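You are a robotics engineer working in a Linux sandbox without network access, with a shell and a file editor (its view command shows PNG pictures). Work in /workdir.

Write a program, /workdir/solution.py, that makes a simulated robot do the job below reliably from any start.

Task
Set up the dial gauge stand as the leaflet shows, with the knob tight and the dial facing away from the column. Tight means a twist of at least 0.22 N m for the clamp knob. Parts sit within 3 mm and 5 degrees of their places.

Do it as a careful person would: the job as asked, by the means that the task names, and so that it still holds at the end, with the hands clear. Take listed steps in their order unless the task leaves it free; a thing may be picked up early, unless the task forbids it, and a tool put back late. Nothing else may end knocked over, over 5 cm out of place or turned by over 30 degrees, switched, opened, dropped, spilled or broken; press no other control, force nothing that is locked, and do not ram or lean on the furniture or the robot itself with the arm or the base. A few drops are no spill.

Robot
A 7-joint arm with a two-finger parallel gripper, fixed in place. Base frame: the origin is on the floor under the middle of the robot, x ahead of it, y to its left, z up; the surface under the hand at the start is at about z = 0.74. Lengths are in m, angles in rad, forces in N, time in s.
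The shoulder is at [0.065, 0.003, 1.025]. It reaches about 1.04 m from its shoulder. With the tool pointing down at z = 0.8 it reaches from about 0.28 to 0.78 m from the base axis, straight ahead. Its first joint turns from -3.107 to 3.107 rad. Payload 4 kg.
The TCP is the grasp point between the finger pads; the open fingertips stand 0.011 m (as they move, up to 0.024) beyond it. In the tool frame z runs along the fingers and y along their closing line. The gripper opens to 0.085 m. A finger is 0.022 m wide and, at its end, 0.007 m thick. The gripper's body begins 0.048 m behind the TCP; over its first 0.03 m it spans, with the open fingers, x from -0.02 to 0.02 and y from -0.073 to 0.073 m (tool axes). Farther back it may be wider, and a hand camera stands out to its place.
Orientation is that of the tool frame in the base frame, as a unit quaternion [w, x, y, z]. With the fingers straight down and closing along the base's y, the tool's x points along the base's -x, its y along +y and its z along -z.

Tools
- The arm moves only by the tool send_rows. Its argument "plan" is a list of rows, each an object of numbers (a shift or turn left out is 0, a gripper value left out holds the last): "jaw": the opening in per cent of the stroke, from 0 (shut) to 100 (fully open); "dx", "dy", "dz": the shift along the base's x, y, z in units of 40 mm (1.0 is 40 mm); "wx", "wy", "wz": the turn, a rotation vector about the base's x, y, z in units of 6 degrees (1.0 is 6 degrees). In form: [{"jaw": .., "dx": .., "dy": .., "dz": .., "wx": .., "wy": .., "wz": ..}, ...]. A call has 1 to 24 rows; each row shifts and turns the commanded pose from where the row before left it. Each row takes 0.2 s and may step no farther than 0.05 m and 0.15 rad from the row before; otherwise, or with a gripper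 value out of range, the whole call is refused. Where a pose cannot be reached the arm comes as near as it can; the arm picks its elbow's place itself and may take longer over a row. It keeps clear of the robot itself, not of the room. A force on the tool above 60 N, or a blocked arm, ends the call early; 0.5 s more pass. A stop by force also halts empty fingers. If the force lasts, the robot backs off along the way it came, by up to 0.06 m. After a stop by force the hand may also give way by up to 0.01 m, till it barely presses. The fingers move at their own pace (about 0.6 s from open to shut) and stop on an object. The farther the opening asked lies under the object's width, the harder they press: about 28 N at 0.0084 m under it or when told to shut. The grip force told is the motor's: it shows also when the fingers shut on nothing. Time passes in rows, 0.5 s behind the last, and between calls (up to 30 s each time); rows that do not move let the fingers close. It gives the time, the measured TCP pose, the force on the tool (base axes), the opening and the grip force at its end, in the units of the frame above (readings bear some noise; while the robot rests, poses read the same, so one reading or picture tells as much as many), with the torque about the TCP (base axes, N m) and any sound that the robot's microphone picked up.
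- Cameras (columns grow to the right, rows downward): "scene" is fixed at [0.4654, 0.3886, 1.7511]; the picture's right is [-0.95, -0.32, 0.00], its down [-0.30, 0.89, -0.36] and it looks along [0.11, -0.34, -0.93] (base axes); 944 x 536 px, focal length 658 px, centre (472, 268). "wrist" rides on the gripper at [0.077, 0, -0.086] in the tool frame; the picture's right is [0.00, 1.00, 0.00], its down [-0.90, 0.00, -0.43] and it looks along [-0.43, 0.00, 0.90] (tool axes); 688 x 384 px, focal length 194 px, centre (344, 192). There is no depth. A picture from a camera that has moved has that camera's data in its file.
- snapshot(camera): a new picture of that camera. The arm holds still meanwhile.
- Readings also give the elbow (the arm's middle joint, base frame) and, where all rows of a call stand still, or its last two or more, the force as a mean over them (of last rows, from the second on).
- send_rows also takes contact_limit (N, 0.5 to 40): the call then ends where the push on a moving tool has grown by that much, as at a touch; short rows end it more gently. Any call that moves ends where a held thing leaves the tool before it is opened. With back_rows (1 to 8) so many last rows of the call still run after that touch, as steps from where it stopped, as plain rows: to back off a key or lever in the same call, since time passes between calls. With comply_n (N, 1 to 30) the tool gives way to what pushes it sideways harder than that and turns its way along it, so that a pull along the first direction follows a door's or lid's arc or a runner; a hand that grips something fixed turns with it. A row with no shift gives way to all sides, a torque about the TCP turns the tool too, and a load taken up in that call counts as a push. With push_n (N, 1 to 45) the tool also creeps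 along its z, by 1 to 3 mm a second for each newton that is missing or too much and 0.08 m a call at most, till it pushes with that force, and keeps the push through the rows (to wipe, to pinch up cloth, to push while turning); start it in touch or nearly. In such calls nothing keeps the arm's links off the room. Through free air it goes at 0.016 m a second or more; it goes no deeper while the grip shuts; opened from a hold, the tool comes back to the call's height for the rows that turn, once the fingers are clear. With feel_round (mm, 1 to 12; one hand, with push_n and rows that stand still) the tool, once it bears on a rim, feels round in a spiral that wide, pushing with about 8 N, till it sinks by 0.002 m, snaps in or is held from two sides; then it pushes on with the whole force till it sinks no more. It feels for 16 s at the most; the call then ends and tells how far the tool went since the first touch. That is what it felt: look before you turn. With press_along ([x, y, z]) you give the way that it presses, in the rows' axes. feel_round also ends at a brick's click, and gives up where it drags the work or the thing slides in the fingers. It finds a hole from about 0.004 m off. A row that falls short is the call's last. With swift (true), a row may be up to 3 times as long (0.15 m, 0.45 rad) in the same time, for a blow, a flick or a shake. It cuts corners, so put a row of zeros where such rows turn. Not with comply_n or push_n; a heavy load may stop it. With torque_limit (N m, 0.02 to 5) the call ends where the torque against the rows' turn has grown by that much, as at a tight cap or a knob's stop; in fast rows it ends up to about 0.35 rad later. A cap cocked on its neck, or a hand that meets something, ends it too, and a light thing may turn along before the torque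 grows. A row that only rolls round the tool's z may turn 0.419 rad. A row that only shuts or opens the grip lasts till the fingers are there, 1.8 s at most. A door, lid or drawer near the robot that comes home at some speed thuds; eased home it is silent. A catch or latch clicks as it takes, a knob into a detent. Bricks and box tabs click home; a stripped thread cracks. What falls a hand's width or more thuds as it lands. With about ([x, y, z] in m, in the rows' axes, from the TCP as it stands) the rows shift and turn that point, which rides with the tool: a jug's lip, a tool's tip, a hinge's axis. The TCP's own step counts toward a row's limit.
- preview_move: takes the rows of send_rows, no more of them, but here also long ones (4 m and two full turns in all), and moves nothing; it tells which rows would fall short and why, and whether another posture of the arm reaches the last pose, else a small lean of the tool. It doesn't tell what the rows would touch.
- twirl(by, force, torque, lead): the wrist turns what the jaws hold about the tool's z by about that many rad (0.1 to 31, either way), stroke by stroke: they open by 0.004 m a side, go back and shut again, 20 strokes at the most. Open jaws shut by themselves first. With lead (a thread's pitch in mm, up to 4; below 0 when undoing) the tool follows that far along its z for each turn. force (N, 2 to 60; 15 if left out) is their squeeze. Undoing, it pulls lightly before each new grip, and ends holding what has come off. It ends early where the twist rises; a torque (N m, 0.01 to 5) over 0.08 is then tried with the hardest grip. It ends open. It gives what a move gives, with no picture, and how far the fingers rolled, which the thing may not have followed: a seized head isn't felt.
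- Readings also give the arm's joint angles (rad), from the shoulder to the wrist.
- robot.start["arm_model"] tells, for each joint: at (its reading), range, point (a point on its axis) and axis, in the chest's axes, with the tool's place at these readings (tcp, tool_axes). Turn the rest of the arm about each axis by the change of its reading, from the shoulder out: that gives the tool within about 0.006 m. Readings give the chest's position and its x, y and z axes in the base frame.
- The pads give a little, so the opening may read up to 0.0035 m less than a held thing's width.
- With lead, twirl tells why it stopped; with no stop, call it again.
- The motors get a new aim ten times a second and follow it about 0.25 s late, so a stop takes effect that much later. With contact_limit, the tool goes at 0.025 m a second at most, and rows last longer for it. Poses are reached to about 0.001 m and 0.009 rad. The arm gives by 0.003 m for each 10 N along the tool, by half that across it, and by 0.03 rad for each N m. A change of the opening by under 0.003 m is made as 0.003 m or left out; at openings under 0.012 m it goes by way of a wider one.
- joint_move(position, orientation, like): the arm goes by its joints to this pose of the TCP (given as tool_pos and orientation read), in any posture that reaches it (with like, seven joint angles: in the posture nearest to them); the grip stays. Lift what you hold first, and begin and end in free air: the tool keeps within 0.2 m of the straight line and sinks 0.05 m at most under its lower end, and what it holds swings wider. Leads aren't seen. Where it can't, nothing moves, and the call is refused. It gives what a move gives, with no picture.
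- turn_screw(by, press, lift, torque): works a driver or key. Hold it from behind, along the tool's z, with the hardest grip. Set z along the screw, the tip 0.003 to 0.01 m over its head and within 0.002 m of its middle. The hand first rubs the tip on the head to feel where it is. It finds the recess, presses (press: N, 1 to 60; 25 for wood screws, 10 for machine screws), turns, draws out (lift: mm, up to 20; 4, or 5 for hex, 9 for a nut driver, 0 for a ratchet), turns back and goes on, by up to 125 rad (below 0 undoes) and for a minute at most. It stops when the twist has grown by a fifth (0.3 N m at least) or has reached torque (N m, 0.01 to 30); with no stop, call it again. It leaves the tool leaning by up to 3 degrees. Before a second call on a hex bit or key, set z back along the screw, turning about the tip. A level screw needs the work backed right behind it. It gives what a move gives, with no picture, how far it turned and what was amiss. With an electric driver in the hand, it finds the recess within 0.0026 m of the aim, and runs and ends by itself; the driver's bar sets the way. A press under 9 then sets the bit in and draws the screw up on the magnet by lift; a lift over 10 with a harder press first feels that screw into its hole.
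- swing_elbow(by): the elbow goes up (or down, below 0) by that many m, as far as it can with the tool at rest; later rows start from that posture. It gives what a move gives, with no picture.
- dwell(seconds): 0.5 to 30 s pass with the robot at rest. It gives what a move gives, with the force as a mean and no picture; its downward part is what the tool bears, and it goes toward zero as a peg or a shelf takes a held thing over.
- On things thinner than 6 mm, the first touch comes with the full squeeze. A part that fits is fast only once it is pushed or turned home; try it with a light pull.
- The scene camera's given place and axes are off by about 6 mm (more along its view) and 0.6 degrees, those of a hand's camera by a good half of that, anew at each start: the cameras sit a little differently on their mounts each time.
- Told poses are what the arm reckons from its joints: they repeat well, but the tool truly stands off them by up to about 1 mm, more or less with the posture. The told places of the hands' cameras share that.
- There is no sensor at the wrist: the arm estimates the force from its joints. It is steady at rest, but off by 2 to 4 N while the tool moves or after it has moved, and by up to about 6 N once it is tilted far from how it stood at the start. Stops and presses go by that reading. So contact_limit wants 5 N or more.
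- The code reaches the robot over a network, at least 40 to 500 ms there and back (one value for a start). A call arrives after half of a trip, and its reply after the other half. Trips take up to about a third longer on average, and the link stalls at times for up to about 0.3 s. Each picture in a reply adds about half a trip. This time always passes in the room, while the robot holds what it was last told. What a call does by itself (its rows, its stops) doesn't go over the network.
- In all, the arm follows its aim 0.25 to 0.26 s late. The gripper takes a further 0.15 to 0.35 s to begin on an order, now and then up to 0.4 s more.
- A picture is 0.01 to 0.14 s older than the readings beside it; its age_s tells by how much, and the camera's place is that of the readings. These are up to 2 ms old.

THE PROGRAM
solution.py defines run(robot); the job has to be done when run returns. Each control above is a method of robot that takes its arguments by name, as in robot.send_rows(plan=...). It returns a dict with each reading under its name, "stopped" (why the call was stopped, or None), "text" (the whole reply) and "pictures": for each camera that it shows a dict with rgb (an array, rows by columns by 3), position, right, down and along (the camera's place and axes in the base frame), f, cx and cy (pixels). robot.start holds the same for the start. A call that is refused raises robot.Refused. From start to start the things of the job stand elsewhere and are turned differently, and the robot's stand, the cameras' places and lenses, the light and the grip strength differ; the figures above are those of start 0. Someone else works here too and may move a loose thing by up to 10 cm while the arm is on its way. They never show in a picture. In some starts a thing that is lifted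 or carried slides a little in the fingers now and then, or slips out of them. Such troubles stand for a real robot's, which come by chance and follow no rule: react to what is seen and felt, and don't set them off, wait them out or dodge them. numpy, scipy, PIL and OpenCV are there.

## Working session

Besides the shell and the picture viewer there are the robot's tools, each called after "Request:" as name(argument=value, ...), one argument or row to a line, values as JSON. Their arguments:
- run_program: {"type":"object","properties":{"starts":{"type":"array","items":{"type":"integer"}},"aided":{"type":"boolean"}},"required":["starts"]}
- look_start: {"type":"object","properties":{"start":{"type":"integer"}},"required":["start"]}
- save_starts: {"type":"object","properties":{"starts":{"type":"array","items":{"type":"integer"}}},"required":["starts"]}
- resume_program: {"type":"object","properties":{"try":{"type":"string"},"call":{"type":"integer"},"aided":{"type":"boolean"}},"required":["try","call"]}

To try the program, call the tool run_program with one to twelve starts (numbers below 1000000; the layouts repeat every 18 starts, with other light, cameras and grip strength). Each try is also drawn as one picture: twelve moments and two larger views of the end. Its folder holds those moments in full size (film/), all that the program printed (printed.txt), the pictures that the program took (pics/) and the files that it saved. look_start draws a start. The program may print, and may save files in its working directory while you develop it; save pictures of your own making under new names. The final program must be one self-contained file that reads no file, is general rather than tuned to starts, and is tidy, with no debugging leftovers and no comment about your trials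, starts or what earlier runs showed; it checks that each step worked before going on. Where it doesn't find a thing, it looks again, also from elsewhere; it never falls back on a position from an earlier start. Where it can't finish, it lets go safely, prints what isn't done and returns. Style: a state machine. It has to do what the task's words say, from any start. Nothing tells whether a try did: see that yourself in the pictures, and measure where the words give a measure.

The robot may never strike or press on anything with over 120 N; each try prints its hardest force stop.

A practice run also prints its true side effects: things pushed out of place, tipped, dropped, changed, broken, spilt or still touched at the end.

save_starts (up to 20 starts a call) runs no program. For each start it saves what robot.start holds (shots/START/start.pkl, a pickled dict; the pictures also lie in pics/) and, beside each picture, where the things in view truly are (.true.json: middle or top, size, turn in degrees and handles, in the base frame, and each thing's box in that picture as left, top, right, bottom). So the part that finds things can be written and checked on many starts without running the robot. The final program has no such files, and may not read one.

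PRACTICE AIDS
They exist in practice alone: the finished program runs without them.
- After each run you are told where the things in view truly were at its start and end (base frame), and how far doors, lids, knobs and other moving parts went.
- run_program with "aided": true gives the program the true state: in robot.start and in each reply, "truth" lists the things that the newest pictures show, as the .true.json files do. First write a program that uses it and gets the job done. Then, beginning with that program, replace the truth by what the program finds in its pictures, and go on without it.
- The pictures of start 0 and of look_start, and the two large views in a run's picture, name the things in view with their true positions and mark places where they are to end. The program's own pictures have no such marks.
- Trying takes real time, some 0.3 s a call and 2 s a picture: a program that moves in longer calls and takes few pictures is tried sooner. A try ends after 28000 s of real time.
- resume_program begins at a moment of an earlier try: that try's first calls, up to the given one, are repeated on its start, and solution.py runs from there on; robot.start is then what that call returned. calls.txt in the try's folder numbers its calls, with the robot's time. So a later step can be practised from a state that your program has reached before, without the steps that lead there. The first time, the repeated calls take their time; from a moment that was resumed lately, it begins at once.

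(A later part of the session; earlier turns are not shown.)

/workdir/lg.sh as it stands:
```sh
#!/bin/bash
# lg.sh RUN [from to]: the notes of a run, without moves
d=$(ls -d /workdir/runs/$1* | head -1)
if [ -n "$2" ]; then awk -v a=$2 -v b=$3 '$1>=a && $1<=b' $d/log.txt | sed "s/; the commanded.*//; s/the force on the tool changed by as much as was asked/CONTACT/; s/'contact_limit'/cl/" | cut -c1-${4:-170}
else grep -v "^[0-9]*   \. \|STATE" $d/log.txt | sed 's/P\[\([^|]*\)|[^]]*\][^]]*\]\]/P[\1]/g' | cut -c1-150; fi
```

```bash
cd /workdir; wc -l src/*; cat src/f_job.py
```

```text
  195 src/a_geometry.py
  137 src/b_things.py
  453 src/c_vision.py
  122 src/d_arm.py
  237 src/e_plan.py
  552 src/f_job.py
   96 src/z_dev.py
 1792 total
# ---------------------------------------------------------------------------- the job

State = Enum("State", "SURVEY CALIBRATE CHOOSE SEARCH INSPECT VERIFY APPROACH PUSH GRASP CARRY PARK ALIGN SEAT "
                      "TIGHTEN RELEASE CHECK RECOVER FINISH GIVE_UP END")
# How often a state may come for one part, where that is not 16 times.
MOST_VISITS = {State.SURVEY: 3, State.SEARCH: 3, State.RECOVER: 8, State.INSPECT: 24}
# Looks over the bench: distance, bearing and lean of the tool.
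NEAR_LOOKS = [(0.47, 0.62, 0.3), (0.47, 0, 0.3), (0.47, -0.55, 0.3), (0.6, 0, 0.7)]
FAR_LOOKS = [(0.70, -0.36, 0.3), (0.68, 0.03, 0.3), (0.70, 0.42, 0.3)]
# Looks at one spot, from all sides and from the front: yaw and lean of the tool.
SIDES = [(1.5, 0), (-1.5, 0), (0, 0.1), (0.7, 0.6), (-0.7, 0.6), (2.5, 0), (-2.5, 0), (0, 0.6), (0, 1)]
FRONTS = [(2.6, -0.5), (-2.6, -0.5), (0, 1.2), (0, 0.8), (0, 0.5)]
# Where a fallen part may hide from the looks over the bench: a thing, and a point in its frame.
NOOKS = [(BASE, (-0.02, 0, 0.06)), (REST, (0, 0, 0.04)),
         (LEAFLET, (-0.04, 0.13, 0.04)), (LEAFLET, (-0.04, -0.13, 0.04))]
# How a part may be off its seat, as shifts and turns, where that is not just in height.
PLAY = {CYLINDER: [0.002, 0.002, 0, 0, 0, 0], BRACKET: [0, 0, 0.002, 0, 0.02, 0.01],
        GAUGE: [0.002, 0.002, 0.002, 0, 0, 0.06]}
# The order in which things are sought: the plainest last.
LOOSE = [BUSH, REST, BRACKET, GAUGE, KNOB, SLEEVE, ANVIL, CYLINDER]
WORK_AREA = np.array([0.65, 0.05, 0]), 0.6      # middle and radius: all that the arm reaches before it
BUSH_IN_REST = 0.042        # how high the bush stands in the gauge rest
WIDE_OPEN = 0.085
TWIST = 0.35                # N m, half as much again as a tight knob needs
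THREAD_PITCH = 1.25         # mm


class Setback(Exception):
    """A step did not work; resume is the state to go on from, once the hand is empty."""

    def __init__(self, text, resume=State.INSPECT):
        super().__init__(text)
        self.resume = resume


class Job:
    """The state machine. Each state is the method of its name and returns the next state."""

    def __init__(self, robot):
        self.arm = Arm(robot)
        self.bench = Bench(self.arm)
        self.places = self.bench.places
        self.views = []             # the latest views of the whole bench
        self.part = None            # the part whose turn it is
        self.spot = None            # where to look for it
        self.spots = []             # where to look next if it is not there
        self.fall = None            # where it was missed from the fingers
        self.plan = None            # how it is taken, and where to
        self.offset = None          # that goal in the frame of its seat, None for a goal on the bench
        self.held = None            # its pose in the tool frame, while the fingers hold it
        self.outline = None         # its edges as they looked when it was taken
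        self.doubtful = False       # whether it did not look as expected from just before it
        self.tight = False
        self.setback = None         # the last setback
        self.resume = None          # the state to go on from when a part has been put back

    def run(self):
        state, visits = State.SURVEY, Counter()
        while state is not State.END:
            visits[state, self.part] += 1
            if visits[state, self.part] > MOST_VISITS.get(state, 16):
                state = State.GIVE_UP
            note("STATE", state.name, self.part and self.part.name)
            try:
                state = getattr(self, state.name.lower())()
            except (Setback, self.arm.robot.Refused) as trouble:
                note("SETBACK", trouble)
                self.setback = trouble if isinstance(trouble, Setback) else Setback(str(trouble), State.SURVEY)
                state = State.END if state is State.GIVE_UP else State.RECOVER

    # -- moving

    def travel(self, goal):
        """Go to goal, clear of everything known; tell whether there is a way."""
        arm, skin = self.arm, hand_skin(self.arm.opening)
        if self.held:
            skin = np.vstack([skin, self.held(self.part.skin)])
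        route = self.bench.route(goal, skin, self.part if self.held else None)
        if not route:
            return False
        out, into = route
        if ((norm(out.p - arm.aim.p) > 0.005 and not arm.move(out)) or not arm.swing(into)
                or (norm(goal.p - into.p) > 0.005 and not arm.move(goal, contact_limit=10))):
            self.check_hold()
            raise Setback("the arm was stopped on its way")
        return True

    def holds_part(self):
        return abs(self.arm.opening - self.plan.grip.width) < 0.005 and self.arm.reading["finger_force"] > 5

    def check_hold(self):
        if self.held and not self.holds_part():
            raise Setback("it is not in the fingers")

    def goal(self):
        return self.bench.seat(self.part) * self.offset if self.offset else self.plan.goal

    # -- looking

    def look_from(self, poses):
        skin = hand_skin(self.arm.opening)
        return [self.arm.look() for pose in poses if self.bench.is_free(pose, skin) and self.travel(pose)]

    def look_around(self, looks):
        return self.look_from(Pose(turn(bearing * Z) @ [distance, 0, self.bench.level + 0.23], hand_axes(bearing, lean))
                              for distance, bearing, lean in looks)

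    def stands_for(self, point, sides):
        """Poses from which to look at the point: one for each side that has room, unhindered ones first."""
        poses, skin, solids = [], hand_skin(self.arm.opening), self.bench.solids(self.part)
        for yaw, lean in sides:
            axes = hand_axes(np.arctan2(point[1], point[0]) + yaw, lean)
            tools = [Pose(point - distance * axes[:, 2], axes) for distance in (0.1, 0.13, 0.17, 0.22)]
            poses += [tool for tool in tools if self.bench.is_free(tool, skin)][:1]
        return sorted(poses, key=lambda tool: any(solid.hides(tool(CAMERA_ON_TOOL), point) for solid in solids))

    def on_seat(self, part, views):
        """How well the views show the part on or near its seat, and its pose there."""
        seat = self.goal() if part is GAUGE and self.offset else self.bench.seat(part)
        others, frame = self.bench.solids(part), Pose(seat(part.holds[0]))
        shifts, heights = span(0 if part.entry else 0.004, 0.001), np.arange(0, min(part.entry, 0.025) + 1e-6, 0.001)
        yaw = {GAUGE: 1.6, BRACKET: 0.1}.get(part, 0)
        views = closest_views(views, seat.p, 2)
        pose = best_match(views, part, seat, grid(shifts, shifts, heights, [0], [0], span(yaw, 0.04)), frame, others)
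        pose, share = fit(views, part, pose, PLAY.get(part, [0, 0, 0.002, 0, 0, 0]), frame, others,
                          reaches=(4, 3, 2, 1.5, 1, 1) if part is GAUGE else (3, 2, 1.5, 1.5))
        if part.entry:                      # its guide centres it
            pose = pose.shifted((frame.p - pose(part.holds[0])) * FLAT)
        note("on seat", part.name, share, (pose.p - seat.p) * 1000, np.degrees(turn_vector(pose.R @ seat.R.T)))
        return share, pose

    def sighting(self, thing, views, centre, radius):
        """The likeliest pose of the thing around centre, after its merit.

        The part whose turn it is may have fallen, so it is sought in every way and on every top.
        """
        if not views:
            return 0.0, None
        bench, fallen = self.bench, thing is self.part
        grounds = [(bench.solids(thing), bench.patch(centre, radius))]
        for host in (BASE, REST):
            if fallen and host in self.places and norm((self.places[host].p - centre)[:2]) < radius + 0.1:
                top, *others = host.placed(self.places[host])
                grounds.append((others + bench.solids(thing, host), top))
        ways = list(itertools.product(thing.restings if fallen else thing.restings[:1], grounds))
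        if thing is BUSH:
            ways.append((Pose(), (bench.solids(BUSH, REST), bench.patch(centre, radius, BUSH_IN_REST, "white"))))
        sightings = [Pattern(thing, resting).search(views, *ground) for resting, ground in ways]
        if fallen:
            sightings.append(self.on_seat(thing, views))
        note("sight", thing.name, *best_of(sightings), [each[0] for each in sightings])
        return best_of(sightings)

    def find(self, thing, views, centre, radius, least):
        """Look for the thing around centre and enter its place; tell whether it was found."""
        merit, pose = self.sighting(thing, views, centre, radius)
        if merit > least:
            draw("find", closest_views(views, pose.p, 1)[0], [(thing, pose)])
            self.places[thing] = pose
        return merit > least

    def find_others(self, views, centre, radius):
        """Enter the places of the other things around centre that are new or have moved."""
        for thing in LOOSE:
            pose = self.places.get(thing)
            if thing is self.part or thing in self.bench.seated():
                continue
            if not pose:
                near_bush = thing is REST and BUSH in self.places
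                self.find(thing, views, *((self.places[BUSH].p, 0.05) if near_bush else (centre, radius)), 0.25)
            elif norm((pose.p - centre)[:2]) < radius:
                seen, share = follow(views, thing, pose, self.bench.solids(thing))
                if share > 0.55:
                    self.places[thing] = seen
                else:
                    self.find(thing, views, centre, radius, 0.55)

    def follow_stand(self, view):
        """Keep up with the base, which stands loose, and with the bracket, which has some play on it."""
        bench, old = self.bench, self.places[BASE]
        others = bench.solids(self.part, *bench.seated())
        others += self.part.placed(view.tool * self.held if self.held else self.places[self.part])
        new, share = fit([view], bench.stand(), old, [0.002, 0.002, 0, 0, 0, 0.02], blockers=others)
        note("stand", share, (new.p - old.p) * 1000, np.degrees(turn_vector(new.R @ old.R.T)[2]))
        if share < 0.3:
            raise Setback("the base is not where it was", State.SURVEY)
        step = np.r_[new.p - old.p, turn_vector(new.R @ old.R.T)]
        pushed = norm(step[:3]) > 0.002 and share > 0.5 and tilt(view.tool, -1) < 0.9
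        bench.move_stand(old.nudged(step * (1 if pushed else 0.4), Pose(old.p)))
        if self.tight and self.part is BUSH:
            seat = bench.seat(BRACKET)
            self.places[BRACKET], _ = fit([view], BRACKET, seat, [0, 0.0003, 0, 0, 0, 0.01], seat,
                                          others + bench.solids(BRACKET, BUSH), reaches=(3, 2, 1.5))
            note("bracket", (self.places[BRACKET].p - seat.p) * 1000, np.degrees(turn_vector(self.places[BRACKET].R @ seat.R.T)[2]))

    def follow_held(self, view):
        """Keep up with the held part, which may slide, tip or roll between the pads."""
        part, pose = self.part, view.tool * self.held
        hold = min(part.holds, key=lambda each: norm(self.held(each)))
        closing, axis = view.tool.R[:, 1], pose.R[:, 2]
        axes = np.array([np.cross(closing, axis), closing, axis]).T
        tip, roll = 0.2 * bool(part.period), 0.3 * (part is GAUGE)
        shifts, seen = span(0.009, 0.001), pose
        for steps in (grid(shifts, [0], shifts, [0], span(tip, 0.05), [0]),
                      grid([0], [0], [0], [0], span(tip / 2, 0.02), span(roll, 0.015))):
            seen = best_match([view], self.outline, seen, steps, Pose(seen(hold), axes))
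        frame = Pose(seen(hold), axes)
        seen, share = fit([view], self.outline, seen, [0.002, 0.0005, 0.002, 0, 0.15 * tip, 0.1 * roll], frame,
                          reaches=(3, 2, 1.5, 1.5))
        unmoved = agreement(view, self.outline, pose)
        slide = norm(seen(part.skin) - pose(part.skin)).max()
        note("held", share, unmoved, slide * 1000, (seen(hold) - pose(hold)) * 1000, np.degrees(turn_vector(seen.R @ pose.R.T)))
        if slide > 0.0015 and share > max(0.45, unmoved + (0.03 if roll else 0.1)):
            self.held = view.tool.inverse() * seen
        elif unmoved < 0.3:
            raise Setback("it has shifted in the fingers")

    # -- the states

    def survey(self):
        """Look over the whole bench and find the base, from other bearings too if need be."""
        bench = self.bench
        self.arm.grip(WIDE_OPEN)
        for aside in (0, 0.25, -0.25):
            views = self.look_around(np.add(NEAR_LOOKS, [0, aside, 0]))
            merit, base = Pattern(bench.stand(), Pose()).search(views, [], bench.patch(*WORK_AREA))
            note("base", merit, base)
            if merit > 0.2:
                self.views = views
                bench.move_stand(base)
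                self.locate_leaflet()
                self.views += self.look_around(FAR_LOOKS)
                return State.CALIBRATE
        raise Setback("the base is not in sight", State.SURVEY)

    def locate_leaflet(self):
        leaflet = find_leaflet(self.views, self.bench.level, self.places[BASE].p)
        if leaflet:
            self.places[LEAFLET] = leaflet

    def calibrate(self):
        """Learn how the camera sits on its mount from the base, seen from several sides; find the parts."""
        bench, stand = self.bench, self.bench.stand()
        middle = self.places[BASE]((stand.skin[:, 2].max() - 0.04) * Z)
        axes = [hand_axes(*way) for way in ((1.5, 0.5), (1.5, 0), (0, 0), (0, 0.5), (-1.5, 0), (-1.5, 0.5))]
        views = self.look_from(Pose(middle - 0.09 * each[:, 2], each) for each in axes)
        self.views += views
        base, _ = fit(self.views, stand, self.places[BASE], [0.01, 0.01, 0.01, 0, 0, 0.05],
                      reaches=(12, 10, 8, 6, 4, 3), mount_spread=[0.004] * 3 + [0.008] * 3)
        turns = [fit(views or self.views, stand, base * Pose(R=turn(quarter * np.pi / 2 * Z)),
                     [0.001, 0.001, 0, 0, 0, 0.01], reaches=(3, 2)) for quarter in range(4)]
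        base, share = fit(self.views, stand, max(turns, key=lambda entry: entry[1])[0],
                          [0.003, 0.003, 0.003, 0, 0, 0.02], mount_spread=[0.002] * 3 + [0.006] * 3)
        note("calibrated", share, base, self.arm.mount * 1000, [each[1] for each in turns])
        if share < 0.3:
            raise Setback("the base does not look as it should", State.SURVEY)
        bench.move_stand(base)
        bench.level = base.p[2]
        self.locate_leaflet()
        missing = self.part and not self.find(self.part, self.views, *WORK_AREA, 0.25)
        self.find_others(self.views, *WORK_AREA)
        return State.SEARCH if missing else State.CHOOSE

    def left_to_do(self):
        return [part for part in PARTS if part not in self.bench.seated() or (part is KNOB and not self.tight)]

    def choose(self):
        """Take the next part in the leaflet's order."""
        if not self.left_to_do():
            return State.FINISH
        if self.fall is not None and CYLINDER in self.bench.seated():
            if min(norm((each - self.places[CYLINDER].p)[:2]) for each in (self.fall, self.spot)) < 0.12:
                return State.VERIFY
        self.part, self.fall = self.left_to_do()[0], None
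        return State.APPROACH if self.part in self.places else State.SEARCH

    def search(self):
        """Look for the part all over the bench, and list the spots that deserve a closer look."""
        self.bench.lose(self.part)
        self.arm.grip(WIDE_OPEN)
        self.views = self.look_around(NEAR_LOOKS + FAR_LOOKS) or self.views
        merit, pose = self.sighting(self.part, self.views, *WORK_AREA)
        self.spots = [pose(self.part.middle)] if merit > 0.25 else []
        self.spots += [self.places[thing](point) for thing, point in NOOKS if thing in self.places]
        self.spot = self.spots.pop(0)
        return State.INSPECT

    def inspect(self):
        """Look closely at the spot where the part may be, from more sides as long as doubt remains."""
        bench, part = self.bench, self.part
        self.arm.grip(WIDE_OPEN)
        stands, views = self.stands_for(self.spot, SIDES), []
        for count, least in ((2, 0.6), (4, 0.55), (6, 0.35))[2 * self.doubtful:]:
            views += self.look_from(stands[len(views):count])
            merit, pose = self.sighting(part, views, self.spot, 0.17)
            if merit < (0.75 if self.doubtful else 0.55) and len(views) > 3:
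                other, askew = search_askew(views, part, bench.solids(part), bench.level, self.spot, 0.15)
                if other > merit:
                    merit, pose = other, pose if pose and part.lies_alike(pose, askew) else askew
            if merit > least:
                last, self.spot = self.spot, pose(part.middle)
                if norm((self.spot - last)[:2]) > (0.1 if merit > 0.7 else 0.05):
                    return State.INSPECT
                if part is GAUGE and shows_other_side(closest_views(views, self.spot, 1)[0], pose):
                    pose = pose * GAUGE.restings[1]
                draw("find", closest_views(views, pose.p, 1)[0], [(part, pose)])
                self.places[part], self.spots = pose, []
                self.find_others(views, self.spot, 0.12)
                return State.CHOOSE
        if not self.spots:
            return State.SEARCH
        self.spot = self.spots.pop(0)
        return State.INSPECT

    def verify(self):
        """After a fall near the stand, go and see whether the cylinder, which nothing holds, is still in place."""
        self.part, self.fall = CYLINDER, None
        self.spot = self.places[CYLINDER](CYLINDER.middle)
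        if not any(self.travel(pose) for pose in self.stands_for(self.spot, FRONTS)):
            raise Setback("there is no clear way to it")
        return State.CHECK

    def approach(self):
        """Plan the grip, go before it and make sure that the part still lies there."""
        bench, part, pose = self.bench, self.part, self.places[self.part]
        self.spot = pose(part.middle)
        fitting = bench.plan_fitting(part, pose)
        self.plan = fitting or bench.plan_parking(part, pose, bench.free_spot(part, pose, self.views))
        if not self.plan:
            return State.PUSH
        self.offset = fitting and bench.seat(part).inverse() * fitting.goal
        pose = self.places[part] = self.plan.pose
        note("plan", "fit" if fitting else "park", self.plan.cost, pose * self.plan.grip, self.plan.goal * self.plan.grip)
        self.arm.grip(self.plan.grip.width + GAP)
        if not self.travel(bench.hover(part, pose, self.plan.grip)):
            raise Setback("there is no clear way to it")
        view = self.arm.look()
        seen, share = follow([view], part, pose, bench.solids(part))
        moved = norm(seen(part.skin) - pose(part.skin)).max()
        if part is GAUGE and not bench.in_guide(part, seen):        # its round body looks the same at any turn
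            share = min(share, agreement(view, STEM, seen, bench.solids(part) + part.placed(seen)[:2]))
        draw("hover", view, [(part, seen)])
        note("hover", share, moved * 1000, (seen.p - pose.p) * 1000, np.degrees(turn_vector(seen.R @ pose.R.T)[2]))
        if share < 0.42:                    # unless a long second look has just borne it out
            self.doubtful = not self.doubtful
            return State.INSPECT if self.doubtful else State.GRASP
        self.doubtful = False
        if part is GAUGE and shows_other_side(view, seen):
            self.places[part] = seen * GAUGE.restings[1]
            return State.APPROACH
        self.places[part] = seen
        return State.GRASP if moved < 0.005 else State.APPROACH

    def push(self):
        """Push a part that the fingers cannot take where it lies out into the open."""
        arm, push = self.arm, self.bench.plan_push(self.part, self.places[self.part])
        if not push:
            raise Setback("there is no way to take it")
        tool, stroke = push
        note("push", tool, stroke * 1000)
        arm.grip(0)
        if not self.travel(tool):
            raise Setback("there is no clear way to it")
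        arm.shift(stroke, step=0.003, contact_limit=10)
        self.spot = self.spot + (arm.aim.p - tool.p)
        arm.move(tool, step=0.008)
        self.look_around(NEAR_LOOKS[1:2])
        return State.INSPECT

    def grasp(self):
        """Take the part, see how it sits in the fingers and lift it."""
        arm, part, pose = self.arm, self.part, self.places[self.part]
        hover = self.bench.hover(part, pose, self.plan.grip)
        arm.move(hover)
        if not arm.move(pose * self.plan.grip, step=0.003, contact_limit=8):
            arm.move(hover, step=0.008)
            raise Setback("the fingers met something")
        arm.grip(0)
        self.held = self.plan.grip.inverse()
        self.check_hold()
        view, others, guided = arm.look(), self.bench.solids(part), self.bench.in_guide(part, pose)
        pose, share = fit([view], part, pose, [0.002, 0.002, 0, 0, 0, 0 if guided else 0.05 * part.shows_yaw(pose)],
                          blockers=others)
        draw("grasp", view, [(part, pose)])
        note("grasped", share, arm.opening, ((arm.tool.inverse() * pose).p - self.held.p) * 1000, np.degrees(turn_vector(pose.R @ (arm.tool * self.held).R.T)))
        self.places[part], self.held = pose, arm.tool.inverse() * pose
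        self.outline = Outline(view, part, pose, others) if share > 0.4 else part
        if self.offset and guided:
            if part.period:
                arm.move(arm.aim.turned(turn_vector(self.goal().R @ pose.R.T) * Z, pose(part.holds[0])), step=0.002)
            return State.SEAT
        arm.shift(self.bench.way_off(part, pose, 0.025), step=0.008)
        self.check_hold()
        return State.CARRY

    def carry(self):
        """Bring the part near its goal."""
        off = self.bench.way_off(self.part, self.goal(), self.part.entry + 0.016 if self.offset else 0.02)
        if not self.travel(self.arm.eased(self.goal().shifted(off) * self.held.inverse())):
            raise Setback("there is no clear way with it")
        self.check_hold()
        return State.ALIGN if self.offset else State.PARK

    def park(self):
        """Set the part down."""
        self.arm.shift(-0.028 * Z, step=0.0012, contact_limit=6)
        self.places[self.part] = self.goal()
        return State.RELEASE

    def align(self):
        """Bring the part straight above its seat."""
        arm, part = self.arm, self.part
        for _ in range(3):
            view = arm.look()
            self.follow_held(view)
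            self.follow_stand(view)
            draw("align", view, [(part, view.tool * self.held), (self.bench.stand(), self.places[BASE])])
            now, goal = arm.aim * self.held, self.goal()
            note("align", (now.p - goal.p) * 1000, np.degrees(turn_vector(now.R @ goal.R.T)))
            spin = turn_vector(goal.R @ now.R.T) if part.period else np.cross(now.R[:, 2], Z)
            height = part.entry + 0.007 if part.entry else 0.004
            tool = arm.aim.turned(spin, now.p).shifted(goal.p + height * Z - now.p)
            far = norm((tool.p - arm.aim.p)[:2]) > 0.002
            arm.move(tool, step=0.003, contact_limit=8)
            self.check_hold()
            if not far:
                break
        return State.SEAT

    def seat(self):
        """Lower the part till it is home: lightly, then firmly, then feeling round for its guide."""
        arm, part = self.arm, self.part
        home = self.goal().p[2] + (part.entry - 0.0005) * (part is KNOB)

        def left():
            return (arm.tool * self.held).p[2] - home

        def lower(to, **options):
            arm.move(arm.tool.shifted((to - left()) * Z), **options)

        beyond = 0.004 if self.offset.p[2] < 0.001 else 0
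        arm.shift(-(left() + beyond) * Z, step=0.0012, contact_limit=7)
        for feel in (0, 3, 6):
            self.check_hold()
            note("seating", left() * 1000, arm.force, arm.reading["moment"])
            if left() < (0.005 if feel or not part.entry else 0.002):
                break
            if part is GAUGE and (feel or left() > part.entry - 0.005):
                break                       # a push from the side would turn it in the fingers
            if feel and part.entry:
                arm.do("send_rows", plan=[{"dz": 0}] * 6, push_n=12, feel_round=feel, press_along=[0, 0, -1])
                arm.aim = arm.tool
            lower(-1.5 * beyond, step=0.001, contact_limit=16)
        self.check_hold()
        note("seated", left() * 1000, arm.force)
        if left() > 0.006:
            raise Setback("it does not go home")
        self.places[part] = self.goal()
        return State.TIGHTEN if part is KNOB else State.RELEASE

    def tighten(self):
        """Screw the knob down till it resists the twist twice running, the second time at once."""
        arm, resisted = self.arm, False
        for _ in range(5):
            arm.do("twirl", by=18, force=20, torque=TWIST, lead=THREAD_PITCH)
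            resists = "torque asked for" in (arm.reading["stopped"] or "")
            note("twirl", arm.reading["fingers rolled"], arm.reading["stopped"])
            self.tight = resisted and resists and arm.reading["fingers rolled"] < 1.5
            if self.tight or (arm.reading["stopped"] and not resists):
                break
            resisted = resists
        arm.aim = arm.tool
        return State.RELEASE

    def release(self):
        """Let go and draw the fingers back."""
        arm, part = self.arm, self.part
        arm.grip(self.plan.grip.width + GAP)
        pose, grip, self.held = arm.tool * self.held, Grip(self.held.inverse(), self.plan.grip.width), None
        self.spot = pose(part.middle)
        arm.move(self.bench.hover(part, pose, grip), step=0.008)
        resume, self.resume = self.resume, None
        if resume or not self.offset:
            return resume or State.INSPECT
        return State.FINISH if part is GAUGE else State.CHECK

    def check(self):
        """See whether the part sits in its place."""
        part, view = self.part, self.arm.look()
        self.follow_stand(view)
        share, pose = self.on_seat(part, [view])
        draw("check", view, [(part, pose), (BASE, self.places[BASE])])
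        self.places[part] = pose
        if share < (0.45 if part in self.bench.seated() else 0.7):
            return State.INSPECT
        if part.entry and part in self.bench.seated():
            self.places[part] = self.bench.seat(part)
        return State.CHOOSE

    def recover(self):
        """After a setback: put a held part back where it came from, or remember where it fell."""
        arm, part = self.arm, self.part
        print(f"Setback with the {(part or BASE).name}: {self.setback}.")
        arm.aim = arm.tool
        if self.held and self.holds_part():
            if self.bench.in_guide(part, self.plan.pose):
                return State.RELEASE
            low = (arm.tool * self.held).p[2] - self.bench.seat(part).p[2]
            arm.shift(np.clip(part.entry + 0.016 - low, 0.005, 0.09) * Z, step=0.004, contact_limit=15)
            self.offset, self.resume = None, State.SURVEY
            self.plan = self.plan._replace(goal=self.plan.pose)
            return State.CARRY
        if self.held:
            self.fall = self.spot = np.r_[(arm.tool * self.held)(part.middle)[:2], self.bench.level + 0.045]
            self.bench.lose(part)
            self.held = self.resume = None
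            arm.grip(self.plan.grip.width + GAP)
            arm.shift(-0.02 * arm.tool.R[:, 2], step=0.008)
        return self.setback.resume if self.spot is not None and part else State.SURVEY

    def finish(self):
        """Draw the hand clear and see from there, at a slant, whether the gauge is home and faces the right way."""
        self.spot = self.places[GAUGE](GAUGE.middle)
        if not any(self.travel(pose) for pose in self.stands_for(self.spot + 0.02 * Z, FRONTS)):
            raise Setback("there is no clear way back")
        view = self.arm.look()
        share, pose = self.on_seat(GAUGE, [view])
        draw("finish", view, [(GAUGE, pose), (BASE, self.places[BASE])])
        self.places[GAUGE] = pose * GAUGE.restings[1] if shows_other_side(view, pose) else pose
        if share < 0.35 or self.left_to_do():
            return State.INSPECT if share < 0.35 else State.CHOOSE
        print("The stand is set up.")
        return State.END

    def give_up(self):
        """Say what is not done, set down what is held and draw the hand clear."""
        arm = self.arm
        print(f"Not done: {', '.join(part.name for part in self.left_to_do()) or 'the last look'}."
              f" Last trouble: {self.setback or 'it was not found in place'}.")
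        arm.aim = arm.tool
        if self.held and self.holds_part():
            arm.shift((self.bench.level - (arm.tool * self.held)(self.part.skin)[:, 2].min() - 0.005) * Z,
                      step=0.002, contact_limit=6)
            arm.grip(self.plan.grip.width + GAP)
            arm.shift(-0.04 * arm.tool.R[:, 2], step=0.008)
        self.held = None
        self.look_around(NEAR_LOOKS[1:2])
        return State.END


def run(robot):
    Job(robot).run()
```

```bash
cd /workdir; ./lg.sh 031_start200 | head -120; echo ======; ./lg.sh 031_start202 | head -120
```

```text
14 base 0.6398 P[0.6890 -0.0096 0.7400]
37 calibrated 0.7468 P[0.6849 -0.0095 0.7395] [ 2.24  2.7  -0.2  -4.01 -6.83 -3.83] [0.7334 0.2116 0.5555 0.2088]
37 sight flanged bush 0.7489 P[0.7075 -0.1301 0.7815] [0 0.7489]
37 sight gauge rest 0.9228 P[0.7082 -0.1605 0.7395] [0.9228]
37 sight gauge bracket 0.8839 P[0.5471 0.1577 0.7395] [0.8839]
37 sight dial gauge 0.6422 P[0.7593 -0.2792 0.7395] [0.6422]
37 sight clamp knob 0.6801 P[0.5222 -0.1611 0.7395] [0.6801]
37 sight height sleeve 0.8649 P[0.5493 -0.0077 0.7395] [0.8649]
37 sight grooved anvil 0.9894 P[0.6789 0.1840 0.7395] [0.9894]
37 sight setting cylinder 0.9888 P[0.7902 0.1567 0.7395] [0.9888]
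37 plan fit 0.004452 P[0.6789 0.1840 0.7645] P[0.6529 -0.0096 0.8045]
42 hover 0.6477 1.696 [-1.61 -0.54  0.  ] 0
46 grasped 0.626 0.044 [ 0.79 -0.17 -0.16] [-0.13  0.1  -0.17]
47 SETBACK it is not in the fingers
55 on seat grooved anvil 0.3498 [0.   0.   6.99] [0. 0. 0.]
55 sight grooved anvil 0.9989 P[0.6784 0.1831 0.7395] [0.9989 0.3542 0.3388 0.3601 0.8183 0.2807 0.3498]
55 plan fit 0.004329 P[0.6784 0.1831 0.7645] P[0.6529 -0.0096 0.8045]
59 hover 0.6695 1.166 [-1.12  0.34  0.  ] 0
63 grasped 0.5908 0.044 [ 0.37 -0.55 -0.06] [ 0.24 -0.08 -0.17]
66 SETBACK it is not in the fingers
75 on seat grooved anvil 0.2295 [0.   0.   5.25] [0. 0. 0.]
75 sight grooved anvil 0.9743 P[0.6856 0.1194 0.7395] [0.9743 0 0.2228 0.4282 0.299 0 0.9147 0 0.1463 0.2295]
75 plan fit 0.009048 P[0.6856 0.1194 0.7645] P[0.6529 -0.0096 0.8045]
79 hover 0.6115 1.489 [-1.46 -0.31  0.  ] 0
83 grasped 0.5469 0.044 [ 1.1  -0.35 -0.06] [ 0.24 -0.08  0.18]
88 held 0.8834 0.882 0.5386 [-0.4   0.03 -0.36] [0. 0. 0.]
88 stand 0.6515 [0.19 0.16 0.  ] -0.16
88 align [-0.08 -0.1  24.  ] [0.   0.   0.06]
90 seating 8.196 [-0.8  0.1  1.3] [-0.03 -0.18 0.04]
91 seating 8.096 [-0.6  0.   1.9] [-0.04 -0.11 0.02]
93 seating 7.507 [-1.9  2.2  1.4] [-0.26 -0.22 0.04]
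95 seated 7.309 [ 0.2 -0.8  0.5]
95 SETBACK it does not go home
116 base 0.6564 P[0.6851 -0.0096 0.7395]
139 calibrated 0.7266 P[0.6852 -0.0095 0.7396] [ 2.51  2.42 -0.27 -4.39 -8.22 -4.6 ] [0.7247 0.225 0.5496 0.2433]
139 on seat grooved anvil 0.2732 [0.   0.   0.29] [0. 0. 0.]
139 sight grooved anvil 0.9723 P[0.6860 0.1193 0.7396] [0.9723 0 0.3347 0.4196 0 0.3856 0.8674 0 0.4275 0.2732]
139 sight dial gauge 0.6467 P[0.7598 -0.2779 0.7396] [0.6467]
139 plan fit 0.00899 P[0.6860 0.1193 0.7645] P[0.6532 -0.0095 0.8045]
145 hover 0.7128 1.152 [-0.91 -0.71  0.  ] 0
149 grasped 0.5732 0.0436 [ 0.83 -0.08  0.49] [-0.01  0.11  0.05]
154 held 0.8298 0.8163 0.3433 [-0.22  0.09  0.25] [0. 0. 0.]
154 stand 0.6501 [ 0.09 -0.06  0.  ] -0.07635
154 align [-0.04  0.01 24.  ] [ 0.   -0.    0.03]
156 seating 7.801 [-1.2 -0.3  2.5] [0.1 -0.17 0.02]
157 seating 7.801 [-1.4 -0.1  1.9] [0.07 -0.12 -0.03]
159 seating 7.709 [-1.4  1.1  0.8] [-0.13 -0.16 0.12]
161 seated 7.915 [-1.4 -0.4  1. ]
161 SETBACK it does not go home
182 base 0.658 P[0.6855 -0.0095 0.7396]
205 calibrated 0.7247 P[0.6850 -0.0096 0.7397] [ 2.43  2.39 -0.41 -4.86 -7.71 -4.76] [0.7057 0.2329 0.5361 0.237]
205 on seat grooved anvil 0.3323 [0.   0.   0.24] [0. 0. 0.]
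205 sight grooved anvil 0.9843 P[0.6877 0.1136 0.7397] [0.9843 0 0.354 0.3982 0 0.4008 0.8656 0 0.3738 0.3323]
205 sight dial gauge 0.6332 P[0.7598 -0.2781 0.7397] [0.6332]
205 plan fit 0.009981 P[0.6877 0.1136 0.7646] P[0.6530 -0.0096 0.8046]
211 hover 0.6939 0.9866 [-0.82 -0.55  0.  ] 0
215 grasped 0.5567 0.0436 [-0.07 -0.07 -0.44] [ 0.24 -0.08  0.05]
220 held 0.8806 0.882 0.6217 [-0.49 -0.15 -0.35] [0. 0. 0.]
220 stand 0.6396 [-0.01  0.06  0.  ] -0.04802
220 align [ 0.   -0.04 24.  ] [-0.   -0.    0.02]
222 seating 8 [-1.5  1.7  1.2] [-0.18 -0.27 0.1]
223 seating 8 [-1.8  2.2  1.2] [-0.21 -0.29 0.1]
225 seating 4.901 [-2.8  1.8 19.4] [0.02 -0.33 0.12]
225 seated 4.901 [-2.8  1.8 19.4]
228 stand 0.6171 [ 0.03 -0.1   0.  ] -0.04386
228 on seat grooved anvil 0.2718 [0.   0.   1.71] [0. 0. 0.]
235 on seat grooved anvil 0.2084 [0.   0.   2.95] [0. 0. 0.]
235 sight grooved anvil 0.6367 P[0.6945 -0.1270 0.8155] [0 0.5033 0.6068 0 0.3987 0.6367 0 0.4874 0.485 0.2084]
240 on seat grooved anvil 0.1858 [0.   0.   8.65] [0. 0. 0.]
240 sight grooved anvil 0.6059 P[0.6615 -0.0098 0.7793] [0 0.6059 0.546 0.121 0.4117 0.5187 0 0.5654 0.3482 0.1858]
245 on seat grooved anvil 0.1692 [0.   0.   4.21] [0. 0. 0.]
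245 sight grooved anvil 0.699 P[0.6942 -0.1300 0.8155] [0 0.5715 0.5916 0 0.3936 0.699 0 0.6002 0.4621 0.1692]
250 on seat grooved anvil 0.1697 [0.   0.   7.39] [0. 0. 0.]
250 sight grooved anvil 0.6092 P[0.6612 -0.0098 0.7924] [0 0.5592 0.511 0.1489 0.3527 0.4844 0 0.6092 0.3131 0.1697]
255 on seat grooved anvil 0.2224 [0.   0.   4.98] [0. 0. 0.]
255 sight grooved anvil 0.6616 P[0.6943 -0.1300 0.8155] [0 0.6116 0.6012 0 0.3785 0.6616 0 0.6061 0.4843 0.2224]
260 on seat grooved anvil 0.2171 [0.   0.   8.64] [0. 0. 0.]
260 sight grooved anvil 0.6364 P[0.6615 -0.0093 0.7793] [0 0.6364 0.4915 0 0.4565 0.5256 0 0.6002 0.3204 0.2171]
265 on seat grooved anvil 0.1297 [0.   0.   0.98] [0. 0. 0.]
265 sight grooved anvil 0.6598 P[0.6944 -0.1299 0.8155] [0 0.6027 0.6377 0 0.4023 0.6598 0 0.5835 0.4774 0.1297]
270 on seat grooved anvil 0.1721 [0.   0.   7.65] [0. 0. 0.]
270 sight grooved anvil 0.6305 P[0.6615 -0.0097 0.7793] [0 0.6305 0.5282 0.1303 0.384 0.4888 0 0.609 0.3602 0.1721]
275 on seat grooved anvil 0.1988 [0.   0.   7.35] [0. 0. 0.]
275 sight grooved anvil 0.7027 P[0.6940 -0.1299 0.8155] [0 0.6249 0.6365 0 0.3862 0.7027 0 0.586 0.4548 0.1988]
280 on seat grooved anvil 0.1934 [0.   0.   7.41] [0. 0. 0.]
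280 sight grooved anvil 0.64 P[0.6613 -0.0096 0.7793] [0 0.64 0.516 0.1197 0.3637 0.5146 0 0.6129 0.3331 0.1934]
285 on seat grooved anvil 0.237 [0.   0.   8.41] [0. 0. 0.]
285 sight grooved anvil 0.6513 P[0.6942 -0.1299 0.8155] [0 0.5503 0.5965 0 0.3836 0.6513 0 0.5724 0.4409 0.237]
290 on seat grooved anvil 0.2105 [0.   0.   8.35] [0. 0. 0.]
290 sight grooved anvil 0.658 P[0.6613 -0.0095 0.7793] [0 0.658 0.5374 0 0.3904 0.5042 0 0.6266 0.3855 0.2105]
295 on seat grooved anvil 0.2113 [0.   0.   4.31] [0. 0. 0.]
295 sight grooved anvil 0.6822 P[0.6944 -0.1298 0.8155] [0 0.5399 0.6266 0 0.4199 0.6822 0 0.5888 0.379 0.2113]
300 on seat grooved anvil 0.1945 [0.   0.   8.54] [0. 0. 0.]
300 sight grooved anvil 0.6382 P[0.6614 -0.0096 0.7793] [0 0.6382 0.5201 0.04824 0.4056 0.451 0 0.5686 0.3441 0.1945]
305 on seat grooved anvil 0.2294 [0.   0.   4.15] [0. 0. 0.]
305 sight grooved anvil 0.6901 P[0.6941 -0.1296 0.8155] [0 0.5996 0.6192 0 0.3979 0.6901 0 0.5777 0.4386 0.2294]
310 on seat grooved anvil 0.2106 [0.   0.   4.75] [0. 0. 0.]
310 sight grooved anvil 0.6511 P[0.6611 -0.0095 0.7793] [0 0.6511 0.5303 0.02971 0.397 0.523 0 0.6062 0.34 0.2106]
315 on seat grooved anvil 0.229 [0.   0.   8.54] [0. 0. 0.]
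315 sight grooved anvil 0.6798 P[0.6943 -0.1298 0.8155] [0 0.6035 0.64 0 0.4092 0.6798 0 0.6008 0.4556 0.229]
320 on seat grooved anvil 0.2032 [0.  0.  5.8] [0. 0. 0.]
320 sight grooved anvil 0.633 P[0.6617 -0.0099 0.7793] [0 0.633 0.4794 0.1534 0.3751 0.5247 0 0.5978 0.3723 0.2032]
325 on seat grooved anvil 0.2608 [0.   0.   6.94] [0. 0. 0.]
325 sight grooved anvil 0.6571 P[0.7031 -0.1295 0.8155] [0 0.6245 0.5776 0 0.4086 0.6571 0 0.5846 0.4733 0.2608]
330 on seat grooved anvil 0.1949 [0.   0.   6.14] [0. 0. 0.]
330 sight grooved anvil 0.523 P[0.7171 -0.1178 0.8155] [0 0.4354 0.4498 0.2099 0.3802 0.523 0 0.4818 0.3194 0.1949]
335 on seat grooved anvil 0.161 [0.   0.   7.13] [0. 0. 0.]
335 sight grooved anvil 0.5473 P[0.6624 -0.0120 0.7793] [0 0.5473 0.3001 0.1287 0.3717 0.3536 0 0.4394 0.2295 0.161]
335   askew 1.754 0.799 2.176 P[0.6634 -0.0131 0.8007]
335   askew 1.818 0.7973 2.311 P[0.6634 -0.0131 0.8008]
335   askew 1.761 0.7964 2.26 P[0.6634 -0.0131 0.8007]
335   askew 1.813 0.8102 2.421 P[0.6634 -0.0131 0.8008]
335   askew 1.72 0.798 2.451 P[0.6634 -0.0131 0.8008]
335   askew 1.819 0.8223 2.296 P[0.6634 -0.0131 0.8008]
335   askew 1.625 0.7983 1.716 P[0.6634 -0.0131 0.8007]
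335   askew 1.585 0.808 1.783 P[0.6633 -0.0130 0.8007]
341 on seat grooved anvil 0.1943 [0.   0.   5.94] [0. 0. 0.]
341 sight grooved anvil 0.597 P[0.6939 -0.1297 0.8155] [0 0.5561 0.5065 0 0.3893 0.597 0 0.5723 0.4678 0.1943]
347 on seat grooved anvil 0.2144 [0.   0.   8.46] [0. 0. 0.]
347 sight grooved anvil 0.6183 P[0.6628 -0.0124 0.7793] [0 0.6183 0.3123 0 0.2921 0.3453 0 0.596 0.2226 0.2144]
======
14 base 0.323 P[0.6875 0.0255 0.7400]
36 calibrated 0.3197 P[0.6844 0.0309 0.7368] [  6.77  -0.86  -7.07  -2.08 -17.19 -14.64] [0.4155 0.1699 0.4277 0.1511]
36 sight flanged bush 0.1766 P[0.7625 -0.1191 0.7788] [0 0.1766]
36 sight gauge rest 0.3183 P[0.9097 -0.1643 0.7368] [0.3183]
36 sight gauge bracket 0.2797 P[0.7188 0.2459 0.7368] [0.2797]
36 sight dial gauge 0.5071 P[0.5770 0.0511 0.7368] [0.5071]
36 sight clamp knob 0.5973 P[0.8050 0.0990 0.7368] [0.5973]
36 sight height sleeve 0.3371 P[0.5481 -0.1087 0.7368] [0.3371]
36 sight grooved anvil 0.3274 P[0.6029 0.2611 0.7368] [0.3274]
36 sight setting cylinder 0.3503 P[0.2582 -0.2860 0.7368] [0.3503]
36 plan fit 0.1666 P[0.6029 0.2611 0.7617] P[0.6850 -0.0011 0.8017]
42 hover 0.4211 1.174 [-0.98 -0.64  0.  ] 0
46 grasped 0.3623 0.0441 [-0.31 -1.93  0.15] [0.22 0.06 0.09]
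51 held 0.4258 0.3 8.218 [ 0.24 -7.51 -3.32] [0. 0. 0.]
51 SETBACK it has shifted in the fingers
72 base 0.294 P[0.6860 0.0261 0.7368]
94 calibrated 0.3179 P[0.6846 0.0305 0.7360] [ 11.77  -5.66  -6.16 -19.25 -35.09 -31.79] [0.3766 0.1798 0.3918 0.1443]
94 on seat grooved anvil 0.124 [0.   0.   5.83] [0. 0. 0.]
94 sight grooved anvil 0.4394 P[0.9154 0.2411 0.7580] [0.3155 0 0.1073 0.4394 0.181 0.2394 0.2515 0 0.08646 0.124]
94 sight flanged bush 0.1642 P[0.7640 -0.1166 0.7780] [0 0.1642]
94 sight gauge rest 0.3507 P[0.7689 -0.1411 0.7360] [0.3507]
94 sight gauge bracket 0.2556 P[0.7338 0.2448 0.7360] [0.2556]
94 sight dial gauge 0.4222 P[0.5757 0.0490 0.7360] [0.4222]
94 sight clamp knob 0.515 P[0.8026 0.1001 0.7360] [0.515]
94 sight height sleeve 0.2893 P[0.5517 -0.1088 0.7360] [0.2893]
94 sight setting cylinder 0.26 P[0.6106 0.2813 0.7360] [0.26]
94 SETBACK there is no way to take it
101 on seat grooved anvil 0.1116 [ 0.   0.  -1.3] [0. 0. 0.]
101 sight grooved anvil 0.2907 P[1.0804 0.2810 0.7580] [0 0.2907 0 0.1116]
104 on seat grooved anvil 0.1116 [ 0.   0.  -1.3] [0. 0. 0.]
104 sight grooved anvil 0.2907 P[1.0804 0.2810 0.7580] [0 0.2907 0 0.1116]
104 on seat grooved anvil 0.1116 [ 0.   0.  -1.3] [0. 0. 0.]
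104 sight grooved anvil 0.2907 P[1.0804 0.2810 0.7580] [0 0.2907 0 0.1116]
124 on seat grooved anvil 0.1448 [0.   0.   0.17] [0. 0. 0.]
124 sight grooved anvil 0.4085 P[0.2580 -0.0967 0.7580] [0.2792 0 0.05186 0.4085 0.3099 0.1573 0.2464 0 0.09581 0.1448]
131 on seat grooved anvil 0.1607 [0.   0.   8.01] [0. 0. 0.]
131 sight grooved anvil 0.2252 P[0.2541 0.0586 0.7580] [0.1435 0.2252 0 0.1607]
137 on seat grooved anvil 0.1607 [0.   0.   8.01] [0. 0. 0.]
137 sight grooved anvil 0.1809 P[0.2572 0.0543 0.7580] [0.1339 0.1809 0 0.1607]
142 on seat grooved anvil 0.1011 [0.   0.   1.81] [0. 0. 0.]
142 sight grooved anvil 0.1425 P[0.2671 -0.2500 0.7360] [0.1425 0.1335 0 0.1011]
148 on seat grooved anvil 0.1524 [ 0.    0.   -0.27] [0. 0. 0.]
148 sight grooved anvil 0.5039 P[0.7520 -0.1201 0.7580] [0.2237 0 0.5039 0.2601 0.2424 0.1359 0.1524]
154 on seat grooved anvil 0.176 [0.   0.   7.58] [0. 0. 0.]
154 sight grooved anvil 0.3372 P[0.7615 -0.0968 0.7580] [0.1697 0 0.3372 0.2383 0.1764 0 0.176]
154   askew 0.04567 0.411 -2.328 P[0.5809 0.0461 0.7560]
154   askew 0.02941 0.4222 -1.708 P[0.5811 0.0461 0.7562]
154   askew 0.2842 0.3898 -5.182 P[0.5868 0.0468 0.7698]
154   askew 0.1799 0.3704 -7.273 P[0.5833 0.0461 0.7661]
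154   askew 0.125 0.436 -1.735 P[0.5828 0.0480 0.7596]
154   askew 0.1084 0.4278 -1.647 P[0.5826 0.0480 0.7592]
154   askew 0.01727 0.422 -1.64 P[0.5812 0.0461 0.7565]
154   askew 0.2613 0.3566 -4.999 P[0.5875 0.0458 0.7705]
166 on seat grooved anvil 0.176 [0.   0.   7.58] [0. 0. 0.]
166 sight grooved anvil 0.3351 P[0.7614 -0.0969 0.7580] [0.1602 0 0.3351 0.2105 0.193 0 0.176]
166   askew 0.05424 0.3574 -2.305 P[0.5829 0.0485 0.7538]
166   askew -1.28 0.2807 -6.982 P[0.5831 0.0461 0.7645]
166   askew -0.03779 0.4006 -0.6857 P[0.5834 0.0485 0.7601]
166   askew -0.1747 0.3721 -2.054 P[0.5822 0.0515 0.7603]
166   askew -0.08713 0.2937 -6.771 P[0.5852 0.0453 0.7671]
166   askew -0.1839 0.3707 -2.047 P[0.5821 0.0479 0.7582]
166   askew -1.022 0.4123 -7.256 P[0.5759 0.0448 0.7521]
166   askew -0.1433 0.28 -6.461 P[0.5856 0.0461 0.7665]
175 on seat grooved anvil 0.1764 [0.   0.   1.13] [0. 0. 0.]
175 sight grooved anvil 0.6606 P[0.7595 -0.1085 0.7580] [0.3244 0 0.6606 0.3008 0.2677 0 0.1764]
182 on seat grooved anvil 0.0997 [0.   0.   6.86] [0. 0. 0.]
182 sight grooved anvil 0.5707 P[0.6157 0.0416 0.7976] [0.1594 0.216 0 0.2956 0.5707 0.4839 0.1447 0.1313 0 0.0997]
187 on seat grooved anvil 0.1071 [0.  0.  6.4] [0. 0. 0.]
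187 sight grooved anvil 0.383 P[0.7010 0.0654 0.7976] [0.1694 0.3054 0 0.3088 0.383 0.3623 0.1142 0.1672 0 0.1071]
187   askew 0.4587 0.2755 -7.177 P[0.8744 -0.1236 0.7540]
187   askew 0.6139 0.3263 -9.073 P[0.8755 -0.1254 0.7518]
187   askew 0.6375 0.2758 -7.439 P[0.8748 -0.1252 0.7532]
187   askew 0.3582 0.337 -8.632 P[0.8754 -0.1261 0.7519]
187   askew 0.577 0.3202 -8.954 P[0.8756 -0.1252 0.7517]
187   askew 0.3508 0.2976 -1.368 P[0.8538 -0.1222 0.7594]
187   askew 0.4957 0.3028 -8.042 P[0.8746 -0.1232 0.7535]
187   askew 0.3891 0.2791 -1.309 P[0.8540 -0.1221 0.7584]
198 on seat grooved anvil 0.08638 [0.   0.   6.77] [0. 0. 0.]
198 sight grooved anvil 0.383 P[0.7010 0.0654 0.7976] [0.1626 0.3285 0 0.3145 0.383 0.3773 0.1376 0.2109 0 0.08638]
198   askew 0.6728 0.3829 -6.471 P[0.8753 -0.1215 0.7518]
198   askew 0.6823 0.349 -6.613 P[0.8752 -0.1216 0.7518]
198   askew 0.447 0.3678 -5.062 P[0.8737 -0.1191 0.7547]
198   askew 0.7293 0.3296 -4.791 P[0.8743 -0.1223 0.7535]
198   askew 0.582 0.2996 -7.152 P[0.8751 -0.1280 0.7527]
198   askew 0.272 0.4315 -9.488 P[0.8755 -0.1168 0.7514]
198   askew 0.5444 0.3122 -7.235 P[0.8751 -0.1260 0.7527]
198   askew 0.8481 0.3323 -9.191 P[0.8754 -0.1253 0.7519]
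203 on seat grooved anvil 0.1154 [0.   0.   5.17] [0. 0. 0.]
203 sight grooved anvil 0.5529 P[0.7373 0.1071 0.7580] [0.2991 0.07985 0.5529 0.2893 0.222 0 0.1154]
208 on seat grooved anvil 0.1749 [0.  0.  6.7] [0. 0. 0.]
208 sight grooved anvil 0.4708 P[0.7377 0.1058 0.7580] [0.1742 0 0.4708 0.1454 0.1982 0 0.1749]
208   askew 0.3843 0.3862 -2.286 P[0.5858 0.0445 0.7588]
208   askew 0.3842 0.3723 -2.298 P[0.5859 0.0445 0.7588]
208   askew 0.3807 0.3823 -2.091 P[0.5859 0.0445 0.7588]
208   askew 0.277 0.3399 -1.818 P[0.5860 0.0445 0.7586]
208   askew 0.2816 0.3549 -2.154 P[0.5844 0.0473 0.7604]
208   askew 0.3353 0.3814 -1.68 P[0.5858 0.0446 0.7587]
208   askew -0.8677 0.4188 -7.435 P[0.5787 0.0407 0.7543]
208   askew 0.3623 0.345 -1.959 P[0.5857 0.0446 0.7587]
219 on seat grooved anvil 0.1749 [0.  0.  6.7] [0. 0. 0.]
219 sight grooved anvil 0.4244 P[0.7352 0.1071 0.7580] [0.2033 0 0.4244 0.1657 0.2181 0 0.1749]
219   askew 0.1912 0.3522 -1.936 P[0.5846 0.0452 0.7566]
219   askew 0.4834 0.4044 -1.741 P[0.5851 0.0447 0.7580]
219   askew 0.3351 0.3972 -1.51 P[0.5840 0.0451 0.7572]
219   askew 0.3261 0.3482 -1.839 P[0.5852 0.0456 0.7562]
219   askew 0.3773 0.3723 -2.093 P[0.5846 0.0450 0.7576]
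219   askew 0.3565 0.3755 -2.33 P[0.5844 0.0451 0.7575]
219   askew 0.4151 0.3695 -2.283 P[0.5845 0.0451 0.7574]
219   askew 0.3892 0.386 -1.714 P[0.5857 0.0446 0.7582]
224 on seat grooved anvil 0.09483 [0.   0.   7.63] [0. 0. 0.]
224 sight grooved anvil 0.5027 P[0.6226 0.0972 0.7580] [0 0.198 0.5027 0.4471 0.1583 0.1243 0.09483]
230 on seat grooved anvil 0.0697 [0.   0.   7.92] [0. 0. 0.]
230 sight grooved anvil 0.5354 P[0.6219 0.0967 0.7580] [0.1091 0 0.5354 0.2288 0.1462 0.1265 0.0697]
230   askew 0.6225 0.3529 -2.049 P[0.5873 0.0436 0.7592]
230   askew 0.5828 0.3595 -1.937 P[0.5871 0.0435 0.7591]
230   askew 0.6116 0.3841 -2.338 P[0.5870 0.0435 0.7589]
230   askew 0.5916 0.3673 -3.622 P[0.5854 0.0447 0.7558]
230   askew 0.2446 0.3553 -1.911 P[0.5893 0.0445 0.7602]
230   askew 0.5385 0.3798 -1.903 P[0.5895 0.0445 0.7605]
230   askew 0.5132 0.4013 -1.875 P[0.5893 0.0444 0.7603]
```

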